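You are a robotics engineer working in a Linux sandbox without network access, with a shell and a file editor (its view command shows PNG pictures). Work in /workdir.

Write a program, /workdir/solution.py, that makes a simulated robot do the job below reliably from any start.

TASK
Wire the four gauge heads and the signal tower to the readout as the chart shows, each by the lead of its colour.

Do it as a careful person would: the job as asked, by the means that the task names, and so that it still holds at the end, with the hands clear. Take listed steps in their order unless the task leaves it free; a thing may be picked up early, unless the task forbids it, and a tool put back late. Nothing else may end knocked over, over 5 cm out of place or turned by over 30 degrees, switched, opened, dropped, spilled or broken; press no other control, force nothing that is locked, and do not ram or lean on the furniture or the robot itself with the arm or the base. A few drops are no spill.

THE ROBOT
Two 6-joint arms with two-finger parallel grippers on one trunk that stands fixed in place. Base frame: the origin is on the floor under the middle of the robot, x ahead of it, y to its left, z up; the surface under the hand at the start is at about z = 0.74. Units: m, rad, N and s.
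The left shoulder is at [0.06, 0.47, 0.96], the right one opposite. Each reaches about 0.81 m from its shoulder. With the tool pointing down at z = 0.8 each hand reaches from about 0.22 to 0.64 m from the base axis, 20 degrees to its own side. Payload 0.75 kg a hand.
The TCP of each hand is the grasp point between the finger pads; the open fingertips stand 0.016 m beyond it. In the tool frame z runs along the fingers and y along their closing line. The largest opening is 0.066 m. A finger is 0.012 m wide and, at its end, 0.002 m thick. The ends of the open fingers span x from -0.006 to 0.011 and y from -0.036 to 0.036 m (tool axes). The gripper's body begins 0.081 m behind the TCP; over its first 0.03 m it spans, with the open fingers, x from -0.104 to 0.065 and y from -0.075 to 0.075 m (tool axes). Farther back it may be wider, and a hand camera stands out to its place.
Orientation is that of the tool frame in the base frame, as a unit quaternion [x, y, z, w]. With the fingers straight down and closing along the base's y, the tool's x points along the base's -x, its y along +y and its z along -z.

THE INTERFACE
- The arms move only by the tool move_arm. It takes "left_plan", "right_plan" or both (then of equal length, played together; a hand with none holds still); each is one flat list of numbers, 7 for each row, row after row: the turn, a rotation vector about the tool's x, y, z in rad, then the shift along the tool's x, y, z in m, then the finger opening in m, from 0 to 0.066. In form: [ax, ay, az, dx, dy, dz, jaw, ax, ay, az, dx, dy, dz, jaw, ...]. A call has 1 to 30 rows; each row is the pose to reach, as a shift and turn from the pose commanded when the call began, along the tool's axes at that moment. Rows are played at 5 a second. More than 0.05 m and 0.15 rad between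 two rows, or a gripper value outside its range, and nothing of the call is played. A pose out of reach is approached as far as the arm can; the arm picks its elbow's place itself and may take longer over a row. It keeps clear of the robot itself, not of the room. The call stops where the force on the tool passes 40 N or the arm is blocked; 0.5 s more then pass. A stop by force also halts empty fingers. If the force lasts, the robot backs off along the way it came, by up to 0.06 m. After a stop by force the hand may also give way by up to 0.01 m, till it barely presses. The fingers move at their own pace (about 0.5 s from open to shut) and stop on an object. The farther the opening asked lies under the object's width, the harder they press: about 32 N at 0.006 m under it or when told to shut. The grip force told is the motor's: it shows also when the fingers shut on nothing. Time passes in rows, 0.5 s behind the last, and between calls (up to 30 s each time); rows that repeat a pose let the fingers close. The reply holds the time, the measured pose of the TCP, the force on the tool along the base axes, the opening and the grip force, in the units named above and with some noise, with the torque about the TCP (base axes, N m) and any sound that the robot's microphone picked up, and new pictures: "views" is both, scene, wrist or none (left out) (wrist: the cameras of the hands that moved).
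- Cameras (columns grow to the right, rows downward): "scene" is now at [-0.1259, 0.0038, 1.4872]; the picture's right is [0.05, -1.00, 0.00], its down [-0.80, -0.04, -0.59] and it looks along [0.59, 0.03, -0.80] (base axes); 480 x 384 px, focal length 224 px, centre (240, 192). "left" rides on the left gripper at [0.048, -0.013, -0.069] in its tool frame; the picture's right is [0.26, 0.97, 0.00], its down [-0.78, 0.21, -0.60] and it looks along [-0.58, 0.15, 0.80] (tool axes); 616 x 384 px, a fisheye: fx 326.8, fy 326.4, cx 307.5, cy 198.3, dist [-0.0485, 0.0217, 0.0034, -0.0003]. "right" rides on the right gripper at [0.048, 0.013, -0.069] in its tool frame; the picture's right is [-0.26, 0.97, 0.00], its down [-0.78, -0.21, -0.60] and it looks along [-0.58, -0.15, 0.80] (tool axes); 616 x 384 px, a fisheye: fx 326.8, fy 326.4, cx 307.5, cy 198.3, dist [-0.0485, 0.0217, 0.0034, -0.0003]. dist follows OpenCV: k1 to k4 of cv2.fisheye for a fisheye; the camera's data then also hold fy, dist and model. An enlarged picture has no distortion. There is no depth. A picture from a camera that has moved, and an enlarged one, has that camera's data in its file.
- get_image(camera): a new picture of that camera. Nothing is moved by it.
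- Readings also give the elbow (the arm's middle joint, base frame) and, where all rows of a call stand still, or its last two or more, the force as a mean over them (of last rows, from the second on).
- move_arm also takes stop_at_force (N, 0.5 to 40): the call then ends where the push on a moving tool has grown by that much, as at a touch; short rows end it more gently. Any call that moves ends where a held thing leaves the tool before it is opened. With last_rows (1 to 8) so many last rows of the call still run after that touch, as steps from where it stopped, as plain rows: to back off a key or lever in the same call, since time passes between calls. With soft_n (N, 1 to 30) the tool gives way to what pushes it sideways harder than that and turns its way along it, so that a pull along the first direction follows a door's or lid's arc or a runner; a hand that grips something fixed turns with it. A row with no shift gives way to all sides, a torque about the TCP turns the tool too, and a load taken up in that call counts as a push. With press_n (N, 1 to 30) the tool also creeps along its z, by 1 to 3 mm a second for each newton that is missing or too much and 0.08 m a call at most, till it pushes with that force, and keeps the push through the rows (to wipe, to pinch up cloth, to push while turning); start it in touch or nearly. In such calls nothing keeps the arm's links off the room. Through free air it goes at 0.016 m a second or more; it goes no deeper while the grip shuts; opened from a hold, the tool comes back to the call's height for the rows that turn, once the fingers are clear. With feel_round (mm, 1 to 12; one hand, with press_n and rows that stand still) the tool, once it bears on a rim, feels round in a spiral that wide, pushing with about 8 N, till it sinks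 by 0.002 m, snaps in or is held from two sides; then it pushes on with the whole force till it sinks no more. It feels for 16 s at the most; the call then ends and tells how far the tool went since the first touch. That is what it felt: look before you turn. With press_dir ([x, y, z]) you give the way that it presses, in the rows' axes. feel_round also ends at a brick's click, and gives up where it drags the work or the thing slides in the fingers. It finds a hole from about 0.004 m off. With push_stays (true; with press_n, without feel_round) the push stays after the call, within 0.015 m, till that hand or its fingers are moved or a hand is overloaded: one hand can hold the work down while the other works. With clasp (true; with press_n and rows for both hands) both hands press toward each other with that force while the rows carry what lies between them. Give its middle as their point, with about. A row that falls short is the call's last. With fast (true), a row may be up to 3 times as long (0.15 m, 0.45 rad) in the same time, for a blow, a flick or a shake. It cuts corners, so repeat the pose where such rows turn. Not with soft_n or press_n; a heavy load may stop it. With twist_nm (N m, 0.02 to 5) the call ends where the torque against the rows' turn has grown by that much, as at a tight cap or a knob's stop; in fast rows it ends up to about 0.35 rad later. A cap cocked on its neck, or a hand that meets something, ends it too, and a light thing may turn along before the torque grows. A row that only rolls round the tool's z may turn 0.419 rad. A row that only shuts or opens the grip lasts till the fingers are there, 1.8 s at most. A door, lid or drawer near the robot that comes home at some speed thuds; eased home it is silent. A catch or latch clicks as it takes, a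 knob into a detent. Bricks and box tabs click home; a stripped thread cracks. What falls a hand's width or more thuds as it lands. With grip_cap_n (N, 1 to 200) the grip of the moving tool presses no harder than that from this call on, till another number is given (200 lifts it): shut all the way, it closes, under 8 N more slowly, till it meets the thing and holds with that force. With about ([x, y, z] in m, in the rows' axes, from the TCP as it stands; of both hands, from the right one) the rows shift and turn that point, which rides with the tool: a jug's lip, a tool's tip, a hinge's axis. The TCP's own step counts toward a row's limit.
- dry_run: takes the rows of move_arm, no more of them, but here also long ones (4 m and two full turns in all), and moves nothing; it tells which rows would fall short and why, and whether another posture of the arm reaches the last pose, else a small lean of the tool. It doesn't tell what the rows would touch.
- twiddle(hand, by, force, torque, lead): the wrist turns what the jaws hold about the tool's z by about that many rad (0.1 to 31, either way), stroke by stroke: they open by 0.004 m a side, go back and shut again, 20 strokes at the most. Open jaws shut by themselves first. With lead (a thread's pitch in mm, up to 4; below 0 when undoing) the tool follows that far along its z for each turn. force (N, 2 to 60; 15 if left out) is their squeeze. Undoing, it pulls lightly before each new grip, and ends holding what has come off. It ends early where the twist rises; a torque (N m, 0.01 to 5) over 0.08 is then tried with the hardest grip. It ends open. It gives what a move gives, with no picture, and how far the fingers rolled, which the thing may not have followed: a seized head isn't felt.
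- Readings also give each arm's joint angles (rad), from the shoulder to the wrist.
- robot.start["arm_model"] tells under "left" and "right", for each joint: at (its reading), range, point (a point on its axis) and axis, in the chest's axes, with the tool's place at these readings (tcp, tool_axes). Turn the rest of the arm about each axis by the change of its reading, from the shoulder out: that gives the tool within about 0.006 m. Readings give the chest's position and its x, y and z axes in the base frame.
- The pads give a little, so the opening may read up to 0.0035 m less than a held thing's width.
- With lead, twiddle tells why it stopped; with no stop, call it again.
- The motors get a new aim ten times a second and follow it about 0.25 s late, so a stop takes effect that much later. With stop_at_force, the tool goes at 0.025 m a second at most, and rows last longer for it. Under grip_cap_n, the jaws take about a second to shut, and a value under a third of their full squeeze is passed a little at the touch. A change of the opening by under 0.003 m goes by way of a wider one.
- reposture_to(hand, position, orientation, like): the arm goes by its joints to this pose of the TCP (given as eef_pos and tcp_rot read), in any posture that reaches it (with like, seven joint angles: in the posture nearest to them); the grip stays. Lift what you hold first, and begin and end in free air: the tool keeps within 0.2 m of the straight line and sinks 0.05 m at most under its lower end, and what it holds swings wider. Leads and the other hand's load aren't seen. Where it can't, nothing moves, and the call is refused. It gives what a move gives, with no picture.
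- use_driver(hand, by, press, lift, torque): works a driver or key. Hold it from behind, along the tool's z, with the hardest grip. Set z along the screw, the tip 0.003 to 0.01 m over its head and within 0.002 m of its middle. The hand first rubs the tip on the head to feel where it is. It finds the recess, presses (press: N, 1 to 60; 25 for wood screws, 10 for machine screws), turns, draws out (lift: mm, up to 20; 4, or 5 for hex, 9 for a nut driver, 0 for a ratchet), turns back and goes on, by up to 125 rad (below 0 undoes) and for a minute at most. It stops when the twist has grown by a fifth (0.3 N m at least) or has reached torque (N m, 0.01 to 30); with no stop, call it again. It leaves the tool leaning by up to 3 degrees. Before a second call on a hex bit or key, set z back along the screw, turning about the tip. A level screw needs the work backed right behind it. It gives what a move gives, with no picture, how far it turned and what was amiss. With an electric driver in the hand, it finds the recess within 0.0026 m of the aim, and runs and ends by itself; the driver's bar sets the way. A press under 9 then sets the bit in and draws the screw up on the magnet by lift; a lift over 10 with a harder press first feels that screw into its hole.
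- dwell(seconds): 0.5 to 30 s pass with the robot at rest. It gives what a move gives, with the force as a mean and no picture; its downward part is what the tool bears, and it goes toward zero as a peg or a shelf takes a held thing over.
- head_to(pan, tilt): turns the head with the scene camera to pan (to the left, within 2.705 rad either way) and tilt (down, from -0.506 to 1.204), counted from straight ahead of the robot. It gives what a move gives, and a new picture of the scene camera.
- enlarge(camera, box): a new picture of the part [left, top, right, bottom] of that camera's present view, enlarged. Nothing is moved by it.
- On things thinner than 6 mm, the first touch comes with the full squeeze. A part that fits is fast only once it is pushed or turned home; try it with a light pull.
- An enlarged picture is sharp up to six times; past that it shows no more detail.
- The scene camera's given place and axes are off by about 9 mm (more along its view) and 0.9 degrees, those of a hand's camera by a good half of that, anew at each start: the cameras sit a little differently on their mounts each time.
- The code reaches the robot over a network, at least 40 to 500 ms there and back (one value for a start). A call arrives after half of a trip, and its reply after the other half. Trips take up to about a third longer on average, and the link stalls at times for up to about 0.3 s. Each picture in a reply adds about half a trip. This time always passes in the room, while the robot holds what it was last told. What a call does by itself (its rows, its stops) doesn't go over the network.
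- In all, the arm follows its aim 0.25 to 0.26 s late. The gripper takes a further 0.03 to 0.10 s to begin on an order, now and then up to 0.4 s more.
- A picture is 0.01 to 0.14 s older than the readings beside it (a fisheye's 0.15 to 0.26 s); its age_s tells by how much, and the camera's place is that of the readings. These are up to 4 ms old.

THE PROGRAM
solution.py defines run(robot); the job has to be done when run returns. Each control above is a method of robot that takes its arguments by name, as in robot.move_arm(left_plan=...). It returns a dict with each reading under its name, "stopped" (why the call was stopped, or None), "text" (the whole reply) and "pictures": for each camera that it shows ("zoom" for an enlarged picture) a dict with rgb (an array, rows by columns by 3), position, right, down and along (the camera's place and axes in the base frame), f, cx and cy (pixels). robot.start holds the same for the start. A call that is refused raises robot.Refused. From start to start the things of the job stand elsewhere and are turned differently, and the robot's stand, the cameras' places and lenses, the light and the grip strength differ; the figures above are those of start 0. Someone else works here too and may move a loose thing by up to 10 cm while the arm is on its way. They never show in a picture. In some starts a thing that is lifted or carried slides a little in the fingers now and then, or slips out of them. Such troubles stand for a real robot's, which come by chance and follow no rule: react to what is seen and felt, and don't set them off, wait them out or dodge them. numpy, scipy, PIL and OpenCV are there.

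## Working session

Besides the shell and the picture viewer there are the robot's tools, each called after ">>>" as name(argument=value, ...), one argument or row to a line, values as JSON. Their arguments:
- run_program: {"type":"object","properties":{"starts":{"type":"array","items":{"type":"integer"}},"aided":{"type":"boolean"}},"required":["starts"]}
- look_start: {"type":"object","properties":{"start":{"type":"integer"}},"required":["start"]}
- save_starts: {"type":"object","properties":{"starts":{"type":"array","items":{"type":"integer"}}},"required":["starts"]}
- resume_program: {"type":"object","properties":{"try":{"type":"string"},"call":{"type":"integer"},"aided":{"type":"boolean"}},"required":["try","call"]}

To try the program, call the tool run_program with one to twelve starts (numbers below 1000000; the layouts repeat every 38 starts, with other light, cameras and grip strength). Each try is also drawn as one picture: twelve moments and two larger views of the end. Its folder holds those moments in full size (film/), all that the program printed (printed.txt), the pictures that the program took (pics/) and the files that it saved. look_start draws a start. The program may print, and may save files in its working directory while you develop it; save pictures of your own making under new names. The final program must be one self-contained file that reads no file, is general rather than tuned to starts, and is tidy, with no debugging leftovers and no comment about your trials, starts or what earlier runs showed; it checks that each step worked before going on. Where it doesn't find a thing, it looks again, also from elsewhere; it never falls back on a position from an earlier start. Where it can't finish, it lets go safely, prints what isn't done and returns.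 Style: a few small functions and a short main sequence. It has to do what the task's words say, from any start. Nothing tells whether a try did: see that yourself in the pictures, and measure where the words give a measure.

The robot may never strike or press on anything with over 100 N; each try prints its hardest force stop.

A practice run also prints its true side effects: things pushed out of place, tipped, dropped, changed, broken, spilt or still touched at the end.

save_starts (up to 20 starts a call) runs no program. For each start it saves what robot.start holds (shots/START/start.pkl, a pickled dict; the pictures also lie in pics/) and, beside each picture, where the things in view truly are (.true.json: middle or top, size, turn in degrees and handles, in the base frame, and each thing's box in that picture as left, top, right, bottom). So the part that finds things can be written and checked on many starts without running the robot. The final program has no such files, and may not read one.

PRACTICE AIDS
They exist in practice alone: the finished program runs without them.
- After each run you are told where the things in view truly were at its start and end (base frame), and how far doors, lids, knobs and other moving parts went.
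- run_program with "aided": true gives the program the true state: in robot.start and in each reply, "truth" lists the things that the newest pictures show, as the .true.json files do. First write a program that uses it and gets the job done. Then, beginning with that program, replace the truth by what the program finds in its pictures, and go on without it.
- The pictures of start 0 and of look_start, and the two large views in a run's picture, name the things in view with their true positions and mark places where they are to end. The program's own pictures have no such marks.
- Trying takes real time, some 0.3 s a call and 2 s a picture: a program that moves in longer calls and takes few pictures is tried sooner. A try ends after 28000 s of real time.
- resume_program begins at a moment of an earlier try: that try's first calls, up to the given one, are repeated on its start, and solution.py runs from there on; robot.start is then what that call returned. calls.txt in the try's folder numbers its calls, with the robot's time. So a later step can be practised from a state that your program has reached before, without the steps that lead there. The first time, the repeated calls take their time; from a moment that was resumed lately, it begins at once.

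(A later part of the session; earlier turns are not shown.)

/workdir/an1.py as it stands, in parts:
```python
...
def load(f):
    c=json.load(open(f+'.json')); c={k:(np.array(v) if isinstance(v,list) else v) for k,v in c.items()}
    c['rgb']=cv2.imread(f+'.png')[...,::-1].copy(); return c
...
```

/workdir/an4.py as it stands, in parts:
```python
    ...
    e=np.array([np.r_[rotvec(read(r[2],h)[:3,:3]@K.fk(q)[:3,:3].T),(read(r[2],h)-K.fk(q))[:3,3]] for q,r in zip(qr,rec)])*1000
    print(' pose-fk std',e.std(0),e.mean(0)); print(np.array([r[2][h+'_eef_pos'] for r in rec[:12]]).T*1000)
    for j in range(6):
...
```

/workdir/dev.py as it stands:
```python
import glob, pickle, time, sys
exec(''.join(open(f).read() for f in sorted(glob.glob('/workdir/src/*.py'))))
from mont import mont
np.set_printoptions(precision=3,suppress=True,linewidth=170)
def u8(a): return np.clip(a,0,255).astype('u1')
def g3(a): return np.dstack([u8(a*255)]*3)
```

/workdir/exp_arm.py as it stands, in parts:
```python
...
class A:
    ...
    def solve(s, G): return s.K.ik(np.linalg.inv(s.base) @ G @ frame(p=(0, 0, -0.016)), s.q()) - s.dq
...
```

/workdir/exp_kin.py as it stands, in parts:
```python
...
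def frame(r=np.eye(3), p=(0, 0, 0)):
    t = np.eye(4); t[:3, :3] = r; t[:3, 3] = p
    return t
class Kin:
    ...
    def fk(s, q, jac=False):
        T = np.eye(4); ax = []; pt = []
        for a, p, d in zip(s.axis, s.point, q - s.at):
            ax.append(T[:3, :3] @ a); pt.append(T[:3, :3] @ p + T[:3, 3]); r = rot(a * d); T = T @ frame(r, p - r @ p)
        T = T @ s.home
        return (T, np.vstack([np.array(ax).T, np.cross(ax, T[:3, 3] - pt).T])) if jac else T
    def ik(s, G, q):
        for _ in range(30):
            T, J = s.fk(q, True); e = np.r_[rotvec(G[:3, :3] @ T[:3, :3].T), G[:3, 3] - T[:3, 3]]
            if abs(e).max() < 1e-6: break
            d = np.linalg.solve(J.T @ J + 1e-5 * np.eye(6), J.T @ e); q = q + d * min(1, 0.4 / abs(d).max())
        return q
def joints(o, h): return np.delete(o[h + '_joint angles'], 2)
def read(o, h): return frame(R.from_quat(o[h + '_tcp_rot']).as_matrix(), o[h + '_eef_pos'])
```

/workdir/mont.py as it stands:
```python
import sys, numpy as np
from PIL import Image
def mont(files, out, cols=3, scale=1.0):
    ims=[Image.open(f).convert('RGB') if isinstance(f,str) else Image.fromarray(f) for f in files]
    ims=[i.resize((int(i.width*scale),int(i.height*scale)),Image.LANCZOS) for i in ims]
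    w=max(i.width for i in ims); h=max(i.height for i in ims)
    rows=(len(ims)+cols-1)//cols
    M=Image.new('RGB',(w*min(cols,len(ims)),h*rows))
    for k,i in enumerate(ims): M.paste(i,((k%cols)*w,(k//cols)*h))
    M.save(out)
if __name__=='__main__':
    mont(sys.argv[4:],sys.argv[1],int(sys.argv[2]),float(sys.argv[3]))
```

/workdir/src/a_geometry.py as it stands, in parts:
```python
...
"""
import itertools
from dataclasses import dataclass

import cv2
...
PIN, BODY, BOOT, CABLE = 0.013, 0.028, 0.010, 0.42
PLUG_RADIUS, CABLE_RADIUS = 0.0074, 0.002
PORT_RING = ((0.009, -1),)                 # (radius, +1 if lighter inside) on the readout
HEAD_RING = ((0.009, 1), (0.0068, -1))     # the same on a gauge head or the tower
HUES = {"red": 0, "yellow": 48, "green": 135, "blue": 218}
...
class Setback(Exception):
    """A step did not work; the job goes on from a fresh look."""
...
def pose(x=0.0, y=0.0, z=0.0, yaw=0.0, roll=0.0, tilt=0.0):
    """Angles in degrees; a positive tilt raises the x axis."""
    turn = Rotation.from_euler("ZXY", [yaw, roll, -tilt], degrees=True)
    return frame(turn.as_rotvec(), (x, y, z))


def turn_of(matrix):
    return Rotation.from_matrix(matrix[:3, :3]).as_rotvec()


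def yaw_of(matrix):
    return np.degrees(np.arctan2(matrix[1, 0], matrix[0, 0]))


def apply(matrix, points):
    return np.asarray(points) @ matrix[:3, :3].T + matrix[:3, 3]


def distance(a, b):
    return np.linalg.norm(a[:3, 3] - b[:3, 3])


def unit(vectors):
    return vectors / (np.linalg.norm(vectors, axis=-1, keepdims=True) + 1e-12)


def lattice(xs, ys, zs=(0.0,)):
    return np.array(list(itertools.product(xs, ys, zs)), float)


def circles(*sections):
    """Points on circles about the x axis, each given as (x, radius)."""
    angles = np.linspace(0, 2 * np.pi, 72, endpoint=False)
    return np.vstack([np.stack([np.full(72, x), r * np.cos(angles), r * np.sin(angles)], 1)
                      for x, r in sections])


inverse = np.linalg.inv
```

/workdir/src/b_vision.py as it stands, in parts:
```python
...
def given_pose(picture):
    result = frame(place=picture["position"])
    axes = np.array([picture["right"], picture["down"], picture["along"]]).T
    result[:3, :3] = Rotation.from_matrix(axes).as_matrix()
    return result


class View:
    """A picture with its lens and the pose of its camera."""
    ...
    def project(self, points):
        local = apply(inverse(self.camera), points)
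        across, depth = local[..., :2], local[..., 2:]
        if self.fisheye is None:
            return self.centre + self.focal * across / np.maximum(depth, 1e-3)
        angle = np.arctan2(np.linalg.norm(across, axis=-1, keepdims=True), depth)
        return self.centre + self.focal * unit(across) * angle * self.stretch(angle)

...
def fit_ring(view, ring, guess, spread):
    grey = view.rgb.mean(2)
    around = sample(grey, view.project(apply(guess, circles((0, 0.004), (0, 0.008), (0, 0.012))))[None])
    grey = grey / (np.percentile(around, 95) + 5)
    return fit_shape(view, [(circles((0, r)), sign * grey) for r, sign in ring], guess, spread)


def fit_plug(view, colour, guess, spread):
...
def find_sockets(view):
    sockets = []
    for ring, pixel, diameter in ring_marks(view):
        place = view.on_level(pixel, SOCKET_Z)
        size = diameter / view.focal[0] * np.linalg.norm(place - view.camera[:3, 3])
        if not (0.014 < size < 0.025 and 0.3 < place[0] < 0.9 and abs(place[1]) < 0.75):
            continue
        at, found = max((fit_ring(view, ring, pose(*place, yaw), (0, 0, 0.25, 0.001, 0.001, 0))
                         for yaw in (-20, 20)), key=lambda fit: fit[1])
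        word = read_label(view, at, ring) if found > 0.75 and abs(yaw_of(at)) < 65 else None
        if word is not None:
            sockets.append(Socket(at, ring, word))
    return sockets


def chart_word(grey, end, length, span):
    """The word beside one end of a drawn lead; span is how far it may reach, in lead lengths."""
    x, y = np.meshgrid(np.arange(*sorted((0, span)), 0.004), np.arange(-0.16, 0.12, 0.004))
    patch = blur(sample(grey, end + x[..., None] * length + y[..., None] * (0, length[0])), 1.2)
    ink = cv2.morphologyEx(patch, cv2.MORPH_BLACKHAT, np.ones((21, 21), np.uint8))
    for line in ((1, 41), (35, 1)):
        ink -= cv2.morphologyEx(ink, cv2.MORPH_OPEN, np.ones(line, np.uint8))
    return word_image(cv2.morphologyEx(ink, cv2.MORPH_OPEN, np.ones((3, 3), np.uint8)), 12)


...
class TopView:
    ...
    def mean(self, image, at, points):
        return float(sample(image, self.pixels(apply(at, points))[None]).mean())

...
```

View /workdir/tmp/m.png

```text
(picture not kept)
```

```bash
cd /workdir
cat > t2.py <<'E'
from dev import *
st=pickle.load(open('shots/0/start.pkl','rb')); print(st['arm_model']['right'])
ns={'np':np,'R':Rotation}; exec(open('exp_kin.py').read(),ns); K=ns['Kin'](st['arm_model']['right'],st['chest position'])
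dq,base,mount=np.radians([0.5,-0.1,-0.7,-1.3,2.1,4.7]),np.array([4,-1,-7])/1e3,np.array([4.8,2.3,.3])/1e3
TIP=frame((0,np.pi,0),(0.0075,0,0.0165))
def draw(im,v,at,pts,c):
    for p in v.project(apply(at,pts)): cv2.circle(im,tuple(int(x*8) for x in p),8,c,-1,cv2.LINE_AA,3)
ims=[]
for run in ('007','008'):
  for k,cam,tag,o in pickle.load(open('runs/%s_start0/log.pkl'%run,'rb')):
    if k!='zoom' or cam!='right': continue
    rd=ns['read'](o,'right'); T=frame(place=base)@K.fk(K.ik(rd,ns['joints'](o,'right'))+dq); p=o['pictures']['zoom']
    v=View(p,T@frame(place=mount)@inverse(rd)@given_pose(p)); hand=T@TIP; im=p['rgb'].copy(); t=time.time()
    held=o['right_opening']<0.02
    g=hand@pose(tilt=-20)@pose(0.02,0,0.005) if held else pose(.354,-.158,.7474,84)@pose(.014)
    at,f=fit_plug(v,'green',g,(0,.05,.08,.004,.003,.003)); s='%s %-8s %s plug %s rel %s yaw %.1f pitch %.1f f %.2f'%(run,tag,o['box'],at[:3,3]*1e3,(inverse(hand@pose(tilt=-20))@at)[:3,3]*1e3,yaw_of(at),np.degrees(at[2,0]),f)
    draw(im,v,at,circles((0,PLUG_RADIUS),(-BODY,PLUG_RADIUS),(PIN,.004),(-BODY,.0051),(-BODY-BOOT,.0032))[::3],(255,0,255))
    if hand[0,3]>.42:
        a,f=fit_ring(v,HEAD_RING,pose(.523,-.176,.77,-6),(0,.01,.1,.004,.004,.003)); s+=' ring %s %.1f f %.2f'%(a[:3,3]*1e3,yaw_of(a),f); draw(im,v,a,circles((0,.009),(0,.0068))[::3],(255,0,0))
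    np.set_printoptions(precision=1); print(s,'%.1fs'%(time.time()-t)); ims.append(im)
mont(ims[::2][:12],'tmp/m.png',4,.75)
E
python3 t2.py
```

```text
{'at': [0.86725, 0.0548, 0.0, 1.35176, -0.00122, 1.74917, 0.86307], 'range': [[-3.05433, 3.05433], [-1.81514, 1.22173], [0.0, 0.0], [0.03491, 3.10669], [-3.05433, 3.05433], [-1.8326, 2.19911], [-3.05433, 3.05433]], 'point': [[0.06, -0.47, -0.048], [0.06, -0.47, 0.0], [0.06, -0.47, 0.0], [0.1091, -0.4121, 0.2963], [0.2367, -0.2617, 0.329], [0.3006, -0.1864, 0.3453], [0.2997, -0.1876, 0.2406]], 'axis': [[0.0, 0.0, 1.0], [-0.7626, 0.6469, 0.0], [0.0, 0.0, 0.0], [-0.7626, 0.6469, 0.0], [0.6382, 0.7523, 0.1635], [-0.7624, 0.6471, -0.0013], [-0.0082, -0.0116, -0.9999]], 'slides': [False, False, False, False, False, False, False], 'tcp': [0.299, -0.1887, 0.1456], 'tool_axes': [[-1.0, -0.0032, 0.0074], [-0.0033, 0.9999, -0.0116], [-0.0074, -0.0116, -0.9999]]}
007 hover    [208, 20, 408, 220] plug [ 354.37  -144.838  742.919] rel [ 21.508  -2.067 -51.785] yaw 96.3 pitch 1.7 f 0.71 0.1s
007 low      [228, 85, 388, 245] plug [ 355.1 -144.3  742.6] rel [ 21.8  -2.2 -18.7] yaw 94.7 pitch 1.8 f 0.68 0.1s
007 down     [228, 85, 388, 245] plug [ 355.4 -144.5  743.4] rel [20.3 -2.   3.1] yaw 94.6 pitch 1.2 f 0.69 0.1s
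007 shut     [228, 85, 388, 245] plug [ 354.6 -145.   745. ] rel [20.1 -0.8  4.4] yaw 91.8 pitch 2.0 f 0.74 0.1s
007 up       [228, 85, 388, 245] plug [ 353.1 -145.6  798.4] rel [20.  -1.2  4.7] yaw 92.1 pitch 1.6 f 0.76 0.1s
007 30mm     [228, 85, 388, 245] plug [ 481.2 -169.4  767.3] rel [20.3  0.8  4.3] yaw -6.0 pitch 1.2 f 0.78 ring [ 532.7 -177.5  763.9] 0.4 f 0.47 0.1s
007 7mm      [228, 85, 388, 245] plug [ 506.3 -171.9  768. ] rel [20.3  1.2  4.5] yaw -6.0 pitch 1.7 f 0.81 ring [ 532.2 -177.   763.7] -5.7 f 0.71 0.1s
008 7mm      [228, 115, 388, 275] plug [ 502.7 -171.6  767.5] rel [19.5  0.8  5.1] yaw -6.1 pitch 1.0 f 0.76 ring [ 532.4 -177.3  763.7] -5.6 f 0.79 0.2s
008 p4       [228, 115, 388, 275] plug [ 514.9 -168.6  775.9] rel [19.5  0.8  5.4] yaw -5.9 pitch 0.8 f 0.80 ring [ 520.2 -171.4  772. ] -2.0 f 0.29 0.1s
008 p8       [228, 115, 388, 275] plug [ 515.  -166.4  774.8] rel [19.2  0.7  5.4] yaw -6.0 pitch 0.5 f 0.74 ring [ 525.9 -171.9  782.2] -18.3 f 0.24 0.1s
008 p12      [228, 115, 388, 275] plug [ 515.5 -163.3  772.7] rel [19.5  0.6  5.1] yaw -5.6 pitch 0.0 f 0.77 ring [ 536.1 -171.6  773.9] -0.3 f 0.23 0.2s
008 p16      [228, 115, 388, 275] plug [ 516.3 -159.4  770.6] rel [19.7  0.6  5.4] yaw -5.4 pitch -0.3 f 0.76 ring [ 528.7 -177.1  765.4] -7.6 f 0.28 0.2s
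008 p20      [228, 115, 388, 275] plug [ 524.5 -147.9  769.8] rel [19.   0.7  6. ] yaw -3.8 pitch 0.9 f 0.79 ring [ 532.4 -167.6  768.4] -0.7 f 0.15 0.1s
008 open     [228, 115, 388, 275] plug [ 355.5 -144.1  747.4] rel [-158.3    1.9  -22.3] yaw 84.0 pitch 0.0 f 0.00 ring [ 537.  -169.1  763.6] -12.9 f 0.62 0.1s
```

View /workdir/tmp/m.png

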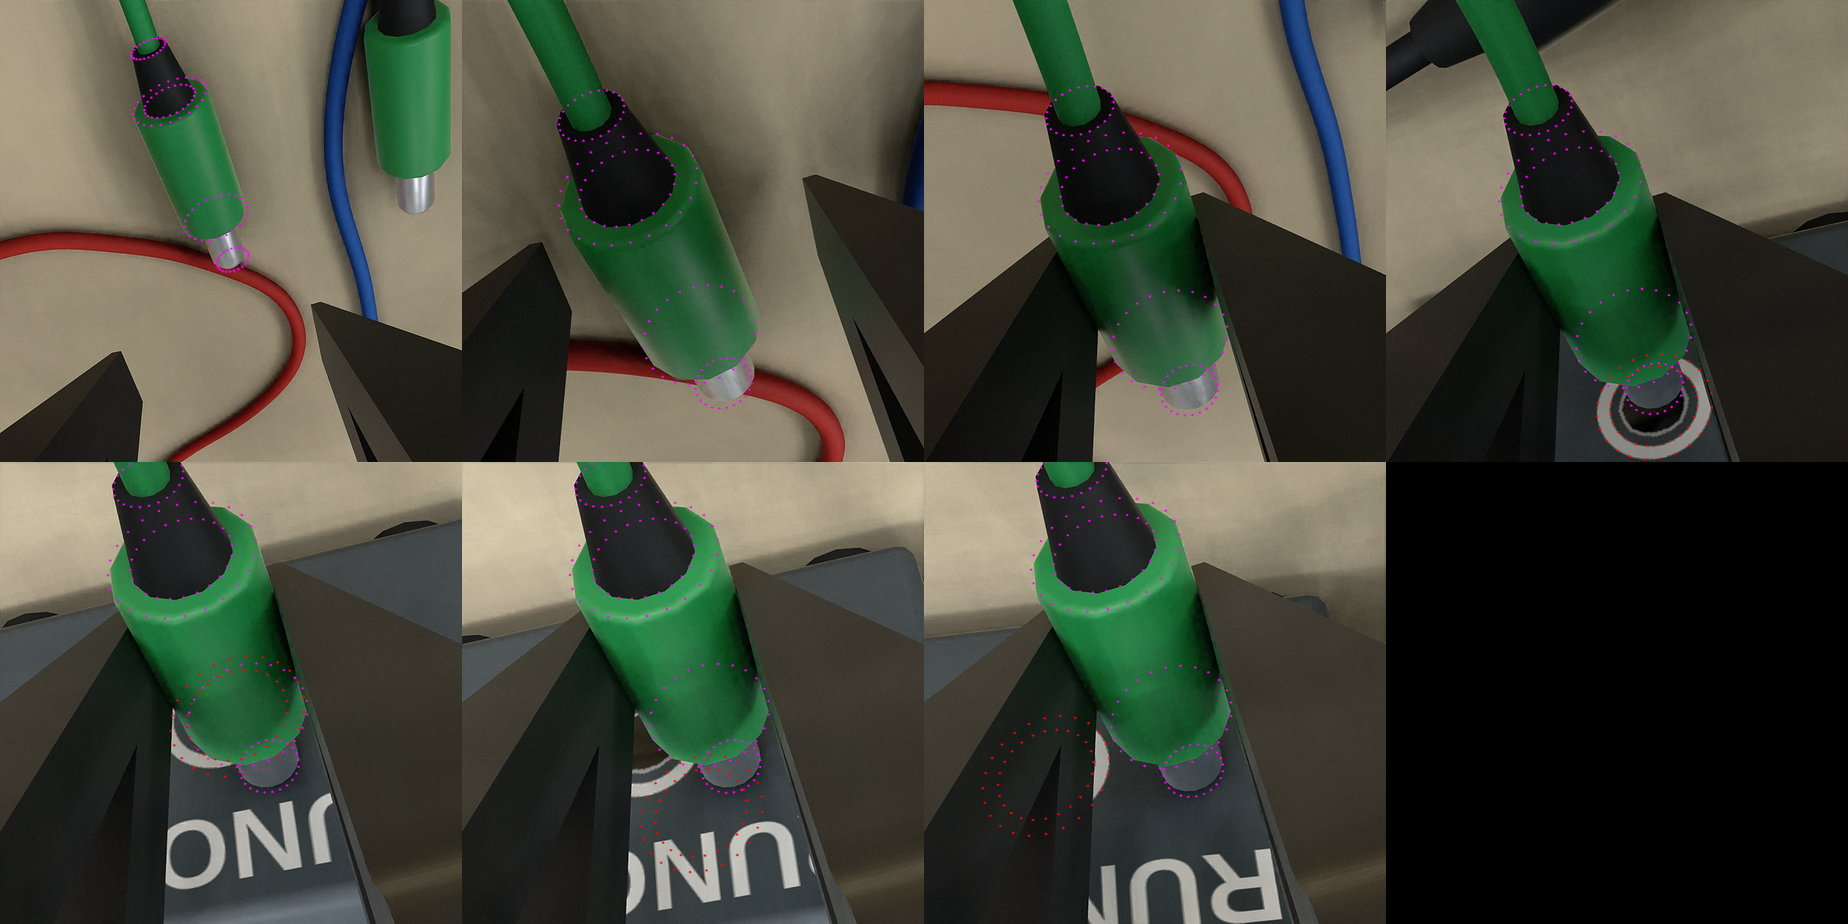

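```bash
cd /workdir && python3 - <<'E'
import re
p='src/a_geometry.py'; s=open(p).read()
s=s.replace("HEAD_RING = ((0.009, 1), (0.0068, -1))     #","HEAD_RING = ((0.0085, 1), (0.0064, -1))    #")
s=s.replace("PLUG_RADIUS, CABLE_RADIUS = 0.0074, 0.002\n","PLUG_RADIUS, PORT_PITCH = 0.0074, 0.046\n")
s=s.replace("import itertools\n","import itertools\nimport re\n")
s=s.replace('''inverse = np.linalg.inv
''','''def levelled(matrix):
    return pose(*matrix[:3, 3], yaw_of(matrix))


def between(start, end, step):
    """Evenly spaced poses after start, up to end."""
    turn, shift = turn_of(inverse(start) @ end), (inverse(start) @ end)[:3, 3]
    count = int(max(np.linalg.norm(shift) / step, np.linalg.norm(turn) / 0.14)) + 1
    return [start @ frame(turn * k / count, shift * k / count) for k in range(1, count + 1)]


def clearance(points, boxes):
    """The least distance from points to boxes, each (pose, low corner, high corner); below 0 inside."""
    least = np.inf
    for at, low, high in boxes:
        local = apply(inverse(at), points)
        beyond = np.maximum(low - local, local - high)
        gaps = np.linalg.norm(np.maximum(beyond, 0), axis=1) + np.minimum(beyond.max(1), 0)
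        least = min(least, gaps.min())
    return least


inverse = np.linalg.inv
''')
open(p,'w').write(s)
p='src/b_vision.py'; s=open(p).read()
s=s.replace("found > 0.75 and abs","found > 0.55 and abs").replace("((1, 41), (35, 1))","((1, 41), (41, 1))")
open(p,'w').write(s)
E
cat > src/c_arm.py <<'E'


# ---------------------------------------------------------------- an arm

FINGERTIP = frame((0, np.pi, 0), (0.0075, 0, 0.0165))      # the hand's frame in the tool's
STICTION = np.array([3.5, 12, 7, 4, 4, 2]) * 1e-3           # rad that a joint trails its aim
STIFFNESS = np.array([70, 170, 200, 45, 90, 15])            # N m a rad
WIDE, AJAR, SHUT = 0.066, 0.029, 0.0


def hand_points(opening):
    """Points on the fingers, the gripper's body, its cameras and the wrist."""
    parts = [lattice((-0.012, 0.025), np.linspace(-0.075, 0.075, 11), (0.09, 0.118)),
             lattice((0.045, 0.065, 0.085, 0.105), (-0.025, 0, 0.025), (0.115, 0.155)),
             lattice((-0.058, -0.041), (-0.027, 0, 0.027), (0.08, 0.105)),
             lattice((-0.035, 0.035), (-0.035, 0.035), (0.16, 0.2, 0.25))]
    for height in (0, 0.008, 0.016, 0.025, 0.035, 0.045, 0.055, 0.065, 0.078):
        grown = min(height, 0.065)
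        side = opening / 2 + 0.002 + 0.28 * grown
        parts.append(lattice(np.linspace(-0.31 * grown, 0.009 + 0.41 * grown, 4), (-side, side), (height,)))
    return np.vstack(parts)


class Arm:
    """An arm with soft joints whose readings are off by errors that calibration finds."""

    def __init__(self, robot, side):
        model, chest = robot.start["arm_model"][side], np.array(robot.start["chest position"])
        axes, points, self.rest, self.limits = (np.delete(model[key], 2, 0)
                                                for key in ("axis", "point", "at", "range"))
        self.axes, self.points = unit(axes), points + chest
        self.tool_at_rest = frame(turn_of(np.transpose(model["tool_axes"])), model["tcp"] + chest)
        self.robot, self.side, self.sign = robot, side, 1 if side == "left" else -1
        self.take(robot.start)
        self.aim, self.jaw = self.tool, WIDE
        self.mount = inverse(self.tool @ FINGERTIP) @ given_pose(robot.start["pictures"][side])
        self.errors = np.zeros(12)                           # joint offsets, base shift, camera turn
        self.lags = np.array([-STICTION, STICTION])          # when turning back, and forth

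    def chain(self, angles):
        """The tool's pose at these angles, and its Jacobian."""
        link, axes, points = np.eye(4), [], []
        for axis, point, angle in zip(self.axes, self.points, angles - self.rest):
            axes.append(link[:3, :3] @ axis)
            points.append(apply(link, point))
            joint = frame(axis * angle)
            joint[:3, 3] = point - joint[:3, :3] @ point
            link = link @ joint
        tool = link @ self.tool_at_rest
        return tool, np.hstack([axes, np.cross(axes, tool[:3, 3] - points)]).T

    def unchain(self, goal, angles):
        for _ in range(25):
            tool, jacobian = self.chain(angles)
            miss = np.r_[turn_of(goal[:3, :3] @ tool[:3, :3].T), goal[:3, 3] - tool[:3, 3]]
            if np.abs(miss).max() < 1e-5:
                break
            step = np.linalg.solve(jacobian.T @ jacobian + 1e-5 * np.eye(6), jacobian.T @ miss)
            angles = angles + step * min(1, 0.5 / np.abs(step).max())
        return angles

    def hand_at(self, angles):
        return frame(place=self.errors[6:9]) @ self.chain(angles + self.errors[:6])[0] @ FINGERTIP

    def camera_at(self, angles):
        return self.hand_at(angles) @ frame(self.errors[9:]) @ self.mount

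    def angles_for(self, hand, near):
        tool = frame(place=-self.errors[6:9]) @ hand @ inverse(FINGERTIP)
        return self.unchain(tool, near + self.errors[:6]) - self.errors[:6]

    def posture(self, hand):
        """Joint angles well within the arm's range that put the hand there, or None."""
        wrist = apply(hand, (0.0075, 0, 0.216)) - self.points[1]
        if not 0.12 < np.linalg.norm(wrist) < 0.61:
            return None
        heading = np.arctan2(wrist[1], wrist[0]) * self.axes[0, 2]
        angles = np.array([heading, 0.4, 1.2, 0, 1.3, 0])
        tool, jacobian = self.chain(angles)
        angles[5] = turn_of(hand @ inverse(tool @ FINGERTIP)) @ jacobian[:3, 5]
        angles = (self.angles_for(hand, angles) + np.pi) % (2 * np.pi) - np.pi
        within = np.all((angles > self.limits[:, 0] + 0.08) & (angles < self.limits[:, 1] - 0.08))
        easy = angles[2] > 0.25 and abs(angles[3]) < 2 and angles[4] > 0.2
        return angles if within and easy and distance(self.hand_at(angles), hand) < 0.001 else None

    @property
    def hand(self):
        return self.hand_at(self.angles)

    @property
    def holding(self):
        return self.jaw == SHUT and self.opening > 0.002

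    def take(self, reply):
        self.tool = frame(Rotation.from_quat(reply[self.side + "_tcp_rot"]).as_rotvec(),
                          reply[self.side + "_eef_pos"])
        self.angles = self.unchain(self.tool, np.delete(reply[self.side + "_joint angles"], 2))
        self.opening = reply[self.side + "_opening"]
        self.clicked = bool(re.search(r"heard:.*(snap|click)", reply.get("text", "")))

    def send(self, postures, **options):
        """Aims the joints at each posture in turn."""
        aims = [self.aim]
        for angles in postures:
            aims += between(aims[-1], self.chain(angles)[0], 0.048)
        aims = aims[1:] + aims[-1:]
        for first in range(0, len(aims), 30):
            rows = inverse(self.aim) @ aims[first:first + 30]
            plan = [float(v) for row in rows for v in (*turn_of(row), *row[:3, 3], self.jaw)]
            reply = self.robot.move_arm(**{self.side + "_plan": plan}, **options)
            self.take(reply)
            self.aim = self.tool if reply["stopped"] else self.aim @ rows[-1]
            if reply["stopped"]:
                raise Setback(f"the {self.side} arm was stopped: {reply['stopped']}")
        return reply

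    def follow(self, path, learn=True):
        """Moves the hand along poses, leading each joint by as much as it is found to trail."""
        postures = [self.angles]
        for hand in path:
            postures.append(self.angles_for(hand, postures[-1]))
        forth = np.clip((postures[-1] - postures[-2]) / 0.003 + 0.5, 0, 1)
        self.send(np.array(postures[1:]) + self.lags[0] * (1 - forth) + self.lags[1] * forth)
        if learn:
            gain = np.array([0.5, 0.8, 0.6, 0.3, 0.3, 0.3]) * np.where([forth < 0.25, forth > 0.75], 1, 0.3)
            self.lags = np.sort(np.clip(self.lags + gain * (postures[-1] - self.angles), -0.04, 0.04), 0)

    def go(self, hand, tries=1, learn=True):
        for _ in range(tries):
            self.follow(between(self.hand, hand, 0.02), learn)
            if distance(self.hand, hand) < 0.001:
                break

    def push(self, at, force):
        """Pushes along the x axis of a frame with that many newtons, and gives way to all else."""
        tool, jacobian = self.chain(self.angles + self.errors[:6])
        wrench = force * np.r_[np.cross(at[:3, 3] - tool[:3, 3] - self.errors[6:9], at[:3, 0]), at[:3, 0]]
        rates = np.linalg.lstsq(jacobian, np.r_[0, 0, 0, at[:3, 0] * np.sign(force)], rcond=0.01)[0]
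        lag = self.lags.mean(0) + np.clip(rates, -1, 1) * np.ptp(self.lags, axis=0) / 2
        self.send([self.angles + lag + jacobian.T @ wrench / STIFFNESS])

    def grip(self, opening):
        self.jaw = opening
        self.take(self.robot.move_arm(**{self.side + "_plan": [0, 0, 0, 0, 0, 0, opening] * 4}))

    def settle(self):
        """Makes the robot's aim a known pose again."""
        try:
            self.take(self.robot.reposture_to(
                hand=self.side, position=self.aim[:3, 3].tolist(), like=np.insert(self.angles, 2, 0).tolist(),
                orientation=Rotation.from_matrix(self.aim[:3, :3]).as_quat().tolist()))
        except self.robot.Refused:
            self.aim = self.tool

    def look(self):
        return View(self.robot.get_image(camera=self.side)["pictures"][self.side], self.camera_at(self.angles))

    def look_at(self, point, width):
        """An enlarged picture, that many metres wide, round a point."""
        view = View(self.robot.start["pictures"][self.side], self.camera_at(self.angles))
        half = min(view.focal[0] * width / 2 / np.linalg.norm(point - view.camera[:3, 3]), 150)
        middle = np.clip(view.project(point), half, np.array(view.rgb.shape[1::-1]) - half)
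        reply = self.robot.enlarge(camera=self.side, box=np.r_[middle - half, middle + half].round().tolist())
        return View(reply["pictures"]["zoom"], view.camera)
E
python3 - <<'E'
import pickle,numpy as np
st=pickle.load(open('/workdir/shots/0/start.pkl','rb')); print(st['arm_model']['left']['axis'],st['arm_model']['left']['at'],st['arm_model']['left']['range']); print({k:v for k,v in st['pictures']['left'].items() if k!='rgb'}); print(st.keys())
L=pickle.load(open('/workdir/runs/007_start0/log.pkl','rb'))
for k,c,t,o in L:
    if k=='zoom': print(c,o['box'],{k:v for k,v in o['pictures']['zoom'].items() if k in('f','cx','cy','fy','model','along')},o['pictures']['zoom']['rgb'].shape)
E
```

```text
[[0.0, 0.0, -1.0], [0.802, 0.5974, 0.0], [0.0, 0.0, 0.0], [0.802, 0.5974, 0.0], [-0.5974, 0.802, -0.0006], [0.802, 0.5974, -0.002], [0.0099, -0.0099, 0.9999]] [0.93061, 0.40073, 0.0, 1.16937, 0.00192, 1.58528, 0.92345] [[-3.05433, 3.05433], [-1.81514, 1.22173], [0.0, 0.0], [0.03491, 3.10669], [-3.05433, 3.05433], [-1.8326, 2.19911], [-3.05433, 3.05433]]
{'position': array([0.2917, 0.0802, 1.0833]), 'right': array([-0.2514,  0.9678,  0.0123]), 'down': array([0.7821, 0.1957, 0.5917]), 'along': array([ 0.5702,  0.1583, -0.8061]), 'f': 326.8, 'cx': 307.5, 'cy': 198.3, 'fy': 326.4, 'dist': array([-0.0485,  0.0217,  0.0034, -0.0003]), 'model': 'fisheye', 'age_s': 0.23}
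dict_keys(['stopped', 'text', 'time_s', 'left_eef_pos', 'left_tcp_rot', 'left_force', 'left_torque', 'left_opening', 'left_gripper_force', 'left_joint angles', 'left_elbow', 'right_eef_pos', 'right_tcp_rot', 'right_force', 'right_torque', 'right_opening', 'right_gripper_force', 'right_joint angles', 'right_elbow', 'chest position', 'chest axes', 'head pan, tilt', 'pictures', 'arm_model'])
right [208, 20, 408, 220] {'along': array([ 0.0952,  0.8337, -0.5441]), 'f': 853.2, 'cx': 306.3, 'cy': 553.3} (616, 616, 3)
right [228, 85, 388, 245] {'along': array([ 0.0998,  0.8301, -0.5486]), 'f': 1170.5, 'cx': 305.7, 'cy': 439.9} (616, 616, 3)
left [208, 20, 408, 220] {'along': array([ 0.2828, -0.9457,  0.1602]), 'f': 853.2, 'cx': 306.3, 'cy': 553.3} (616, 616, 3)
right [228, 85, 388, 245] {'along': array([ 0.0994,  0.8342, -0.5424]), 'f': 1170.5, 'cx': 305.7, 'cy': 439.9} (616, 616, 3)
left [208, 20, 408, 220] {'along': array([ 0.2829, -0.9456,  0.1606]), 'f': 853.2, 'cx': 306.3, 'cy': 553.3} (616, 616, 3)
right [228, 85, 388, 245] {'along': array([ 0.1032,  0.8339, -0.5421]), 'f': 1170.5, 'cx': 305.7, 'cy': 439.9} (616, 616, 3)
left [208, 20, 408, 220] {'along': array([ 0.283 , -0.9456,  0.1606]), 'f': 853.2, 'cx': 306.3, 'cy': 553.3} (616, 616, 3)
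right [228, 85, 388, 245] {'along': array([ 0.0956,  0.8344, -0.5429]), 'f': 1170.5, 'cx': 305.7, 'cy': 439.9} (616, 616, 3)
left [208, 20, 408, 220] {'along': array([ 0.283 , -0.9456,  0.1606]), 'f': 853.2, 'cx': 306.3, 'cy': 553.3} (616, 616, 3)
right [228, 85, 388, 245] {'along': array([ 0.8025, -0.1826, -0.5679]), 'f': 1170.5, 'cx': 305.7, 'cy': 439.9} (616, 616, 3)
left [208, 20, 408, 220] {'along': array([ 0.469 , -0.8412,  0.2692]), 'f': 853.2, 'cx': 306.3, 'cy': 553.3} (616, 616, 3)
right [228, 85, 388, 245] {'along': array([ 0.8086, -0.1819, -0.5595]), 'f': 1170.5, 'cx': 305.7, 'cy': 439.9} (616, 616, 3)
left [208, 20, 408, 220] {'along': array([ 0.4687, -0.841 ,  0.2702]), 'f': 853.2, 'cx': 306.3, 'cy': 553.3} (616, 616, 3)
scene [220, 130, 350, 234] {'along': array([ 0.5935,  0.0277, -0.8043]), 'f': 827.1, 'cx': 73.8, 'cy': 228.9} (384, 480, 3)
```

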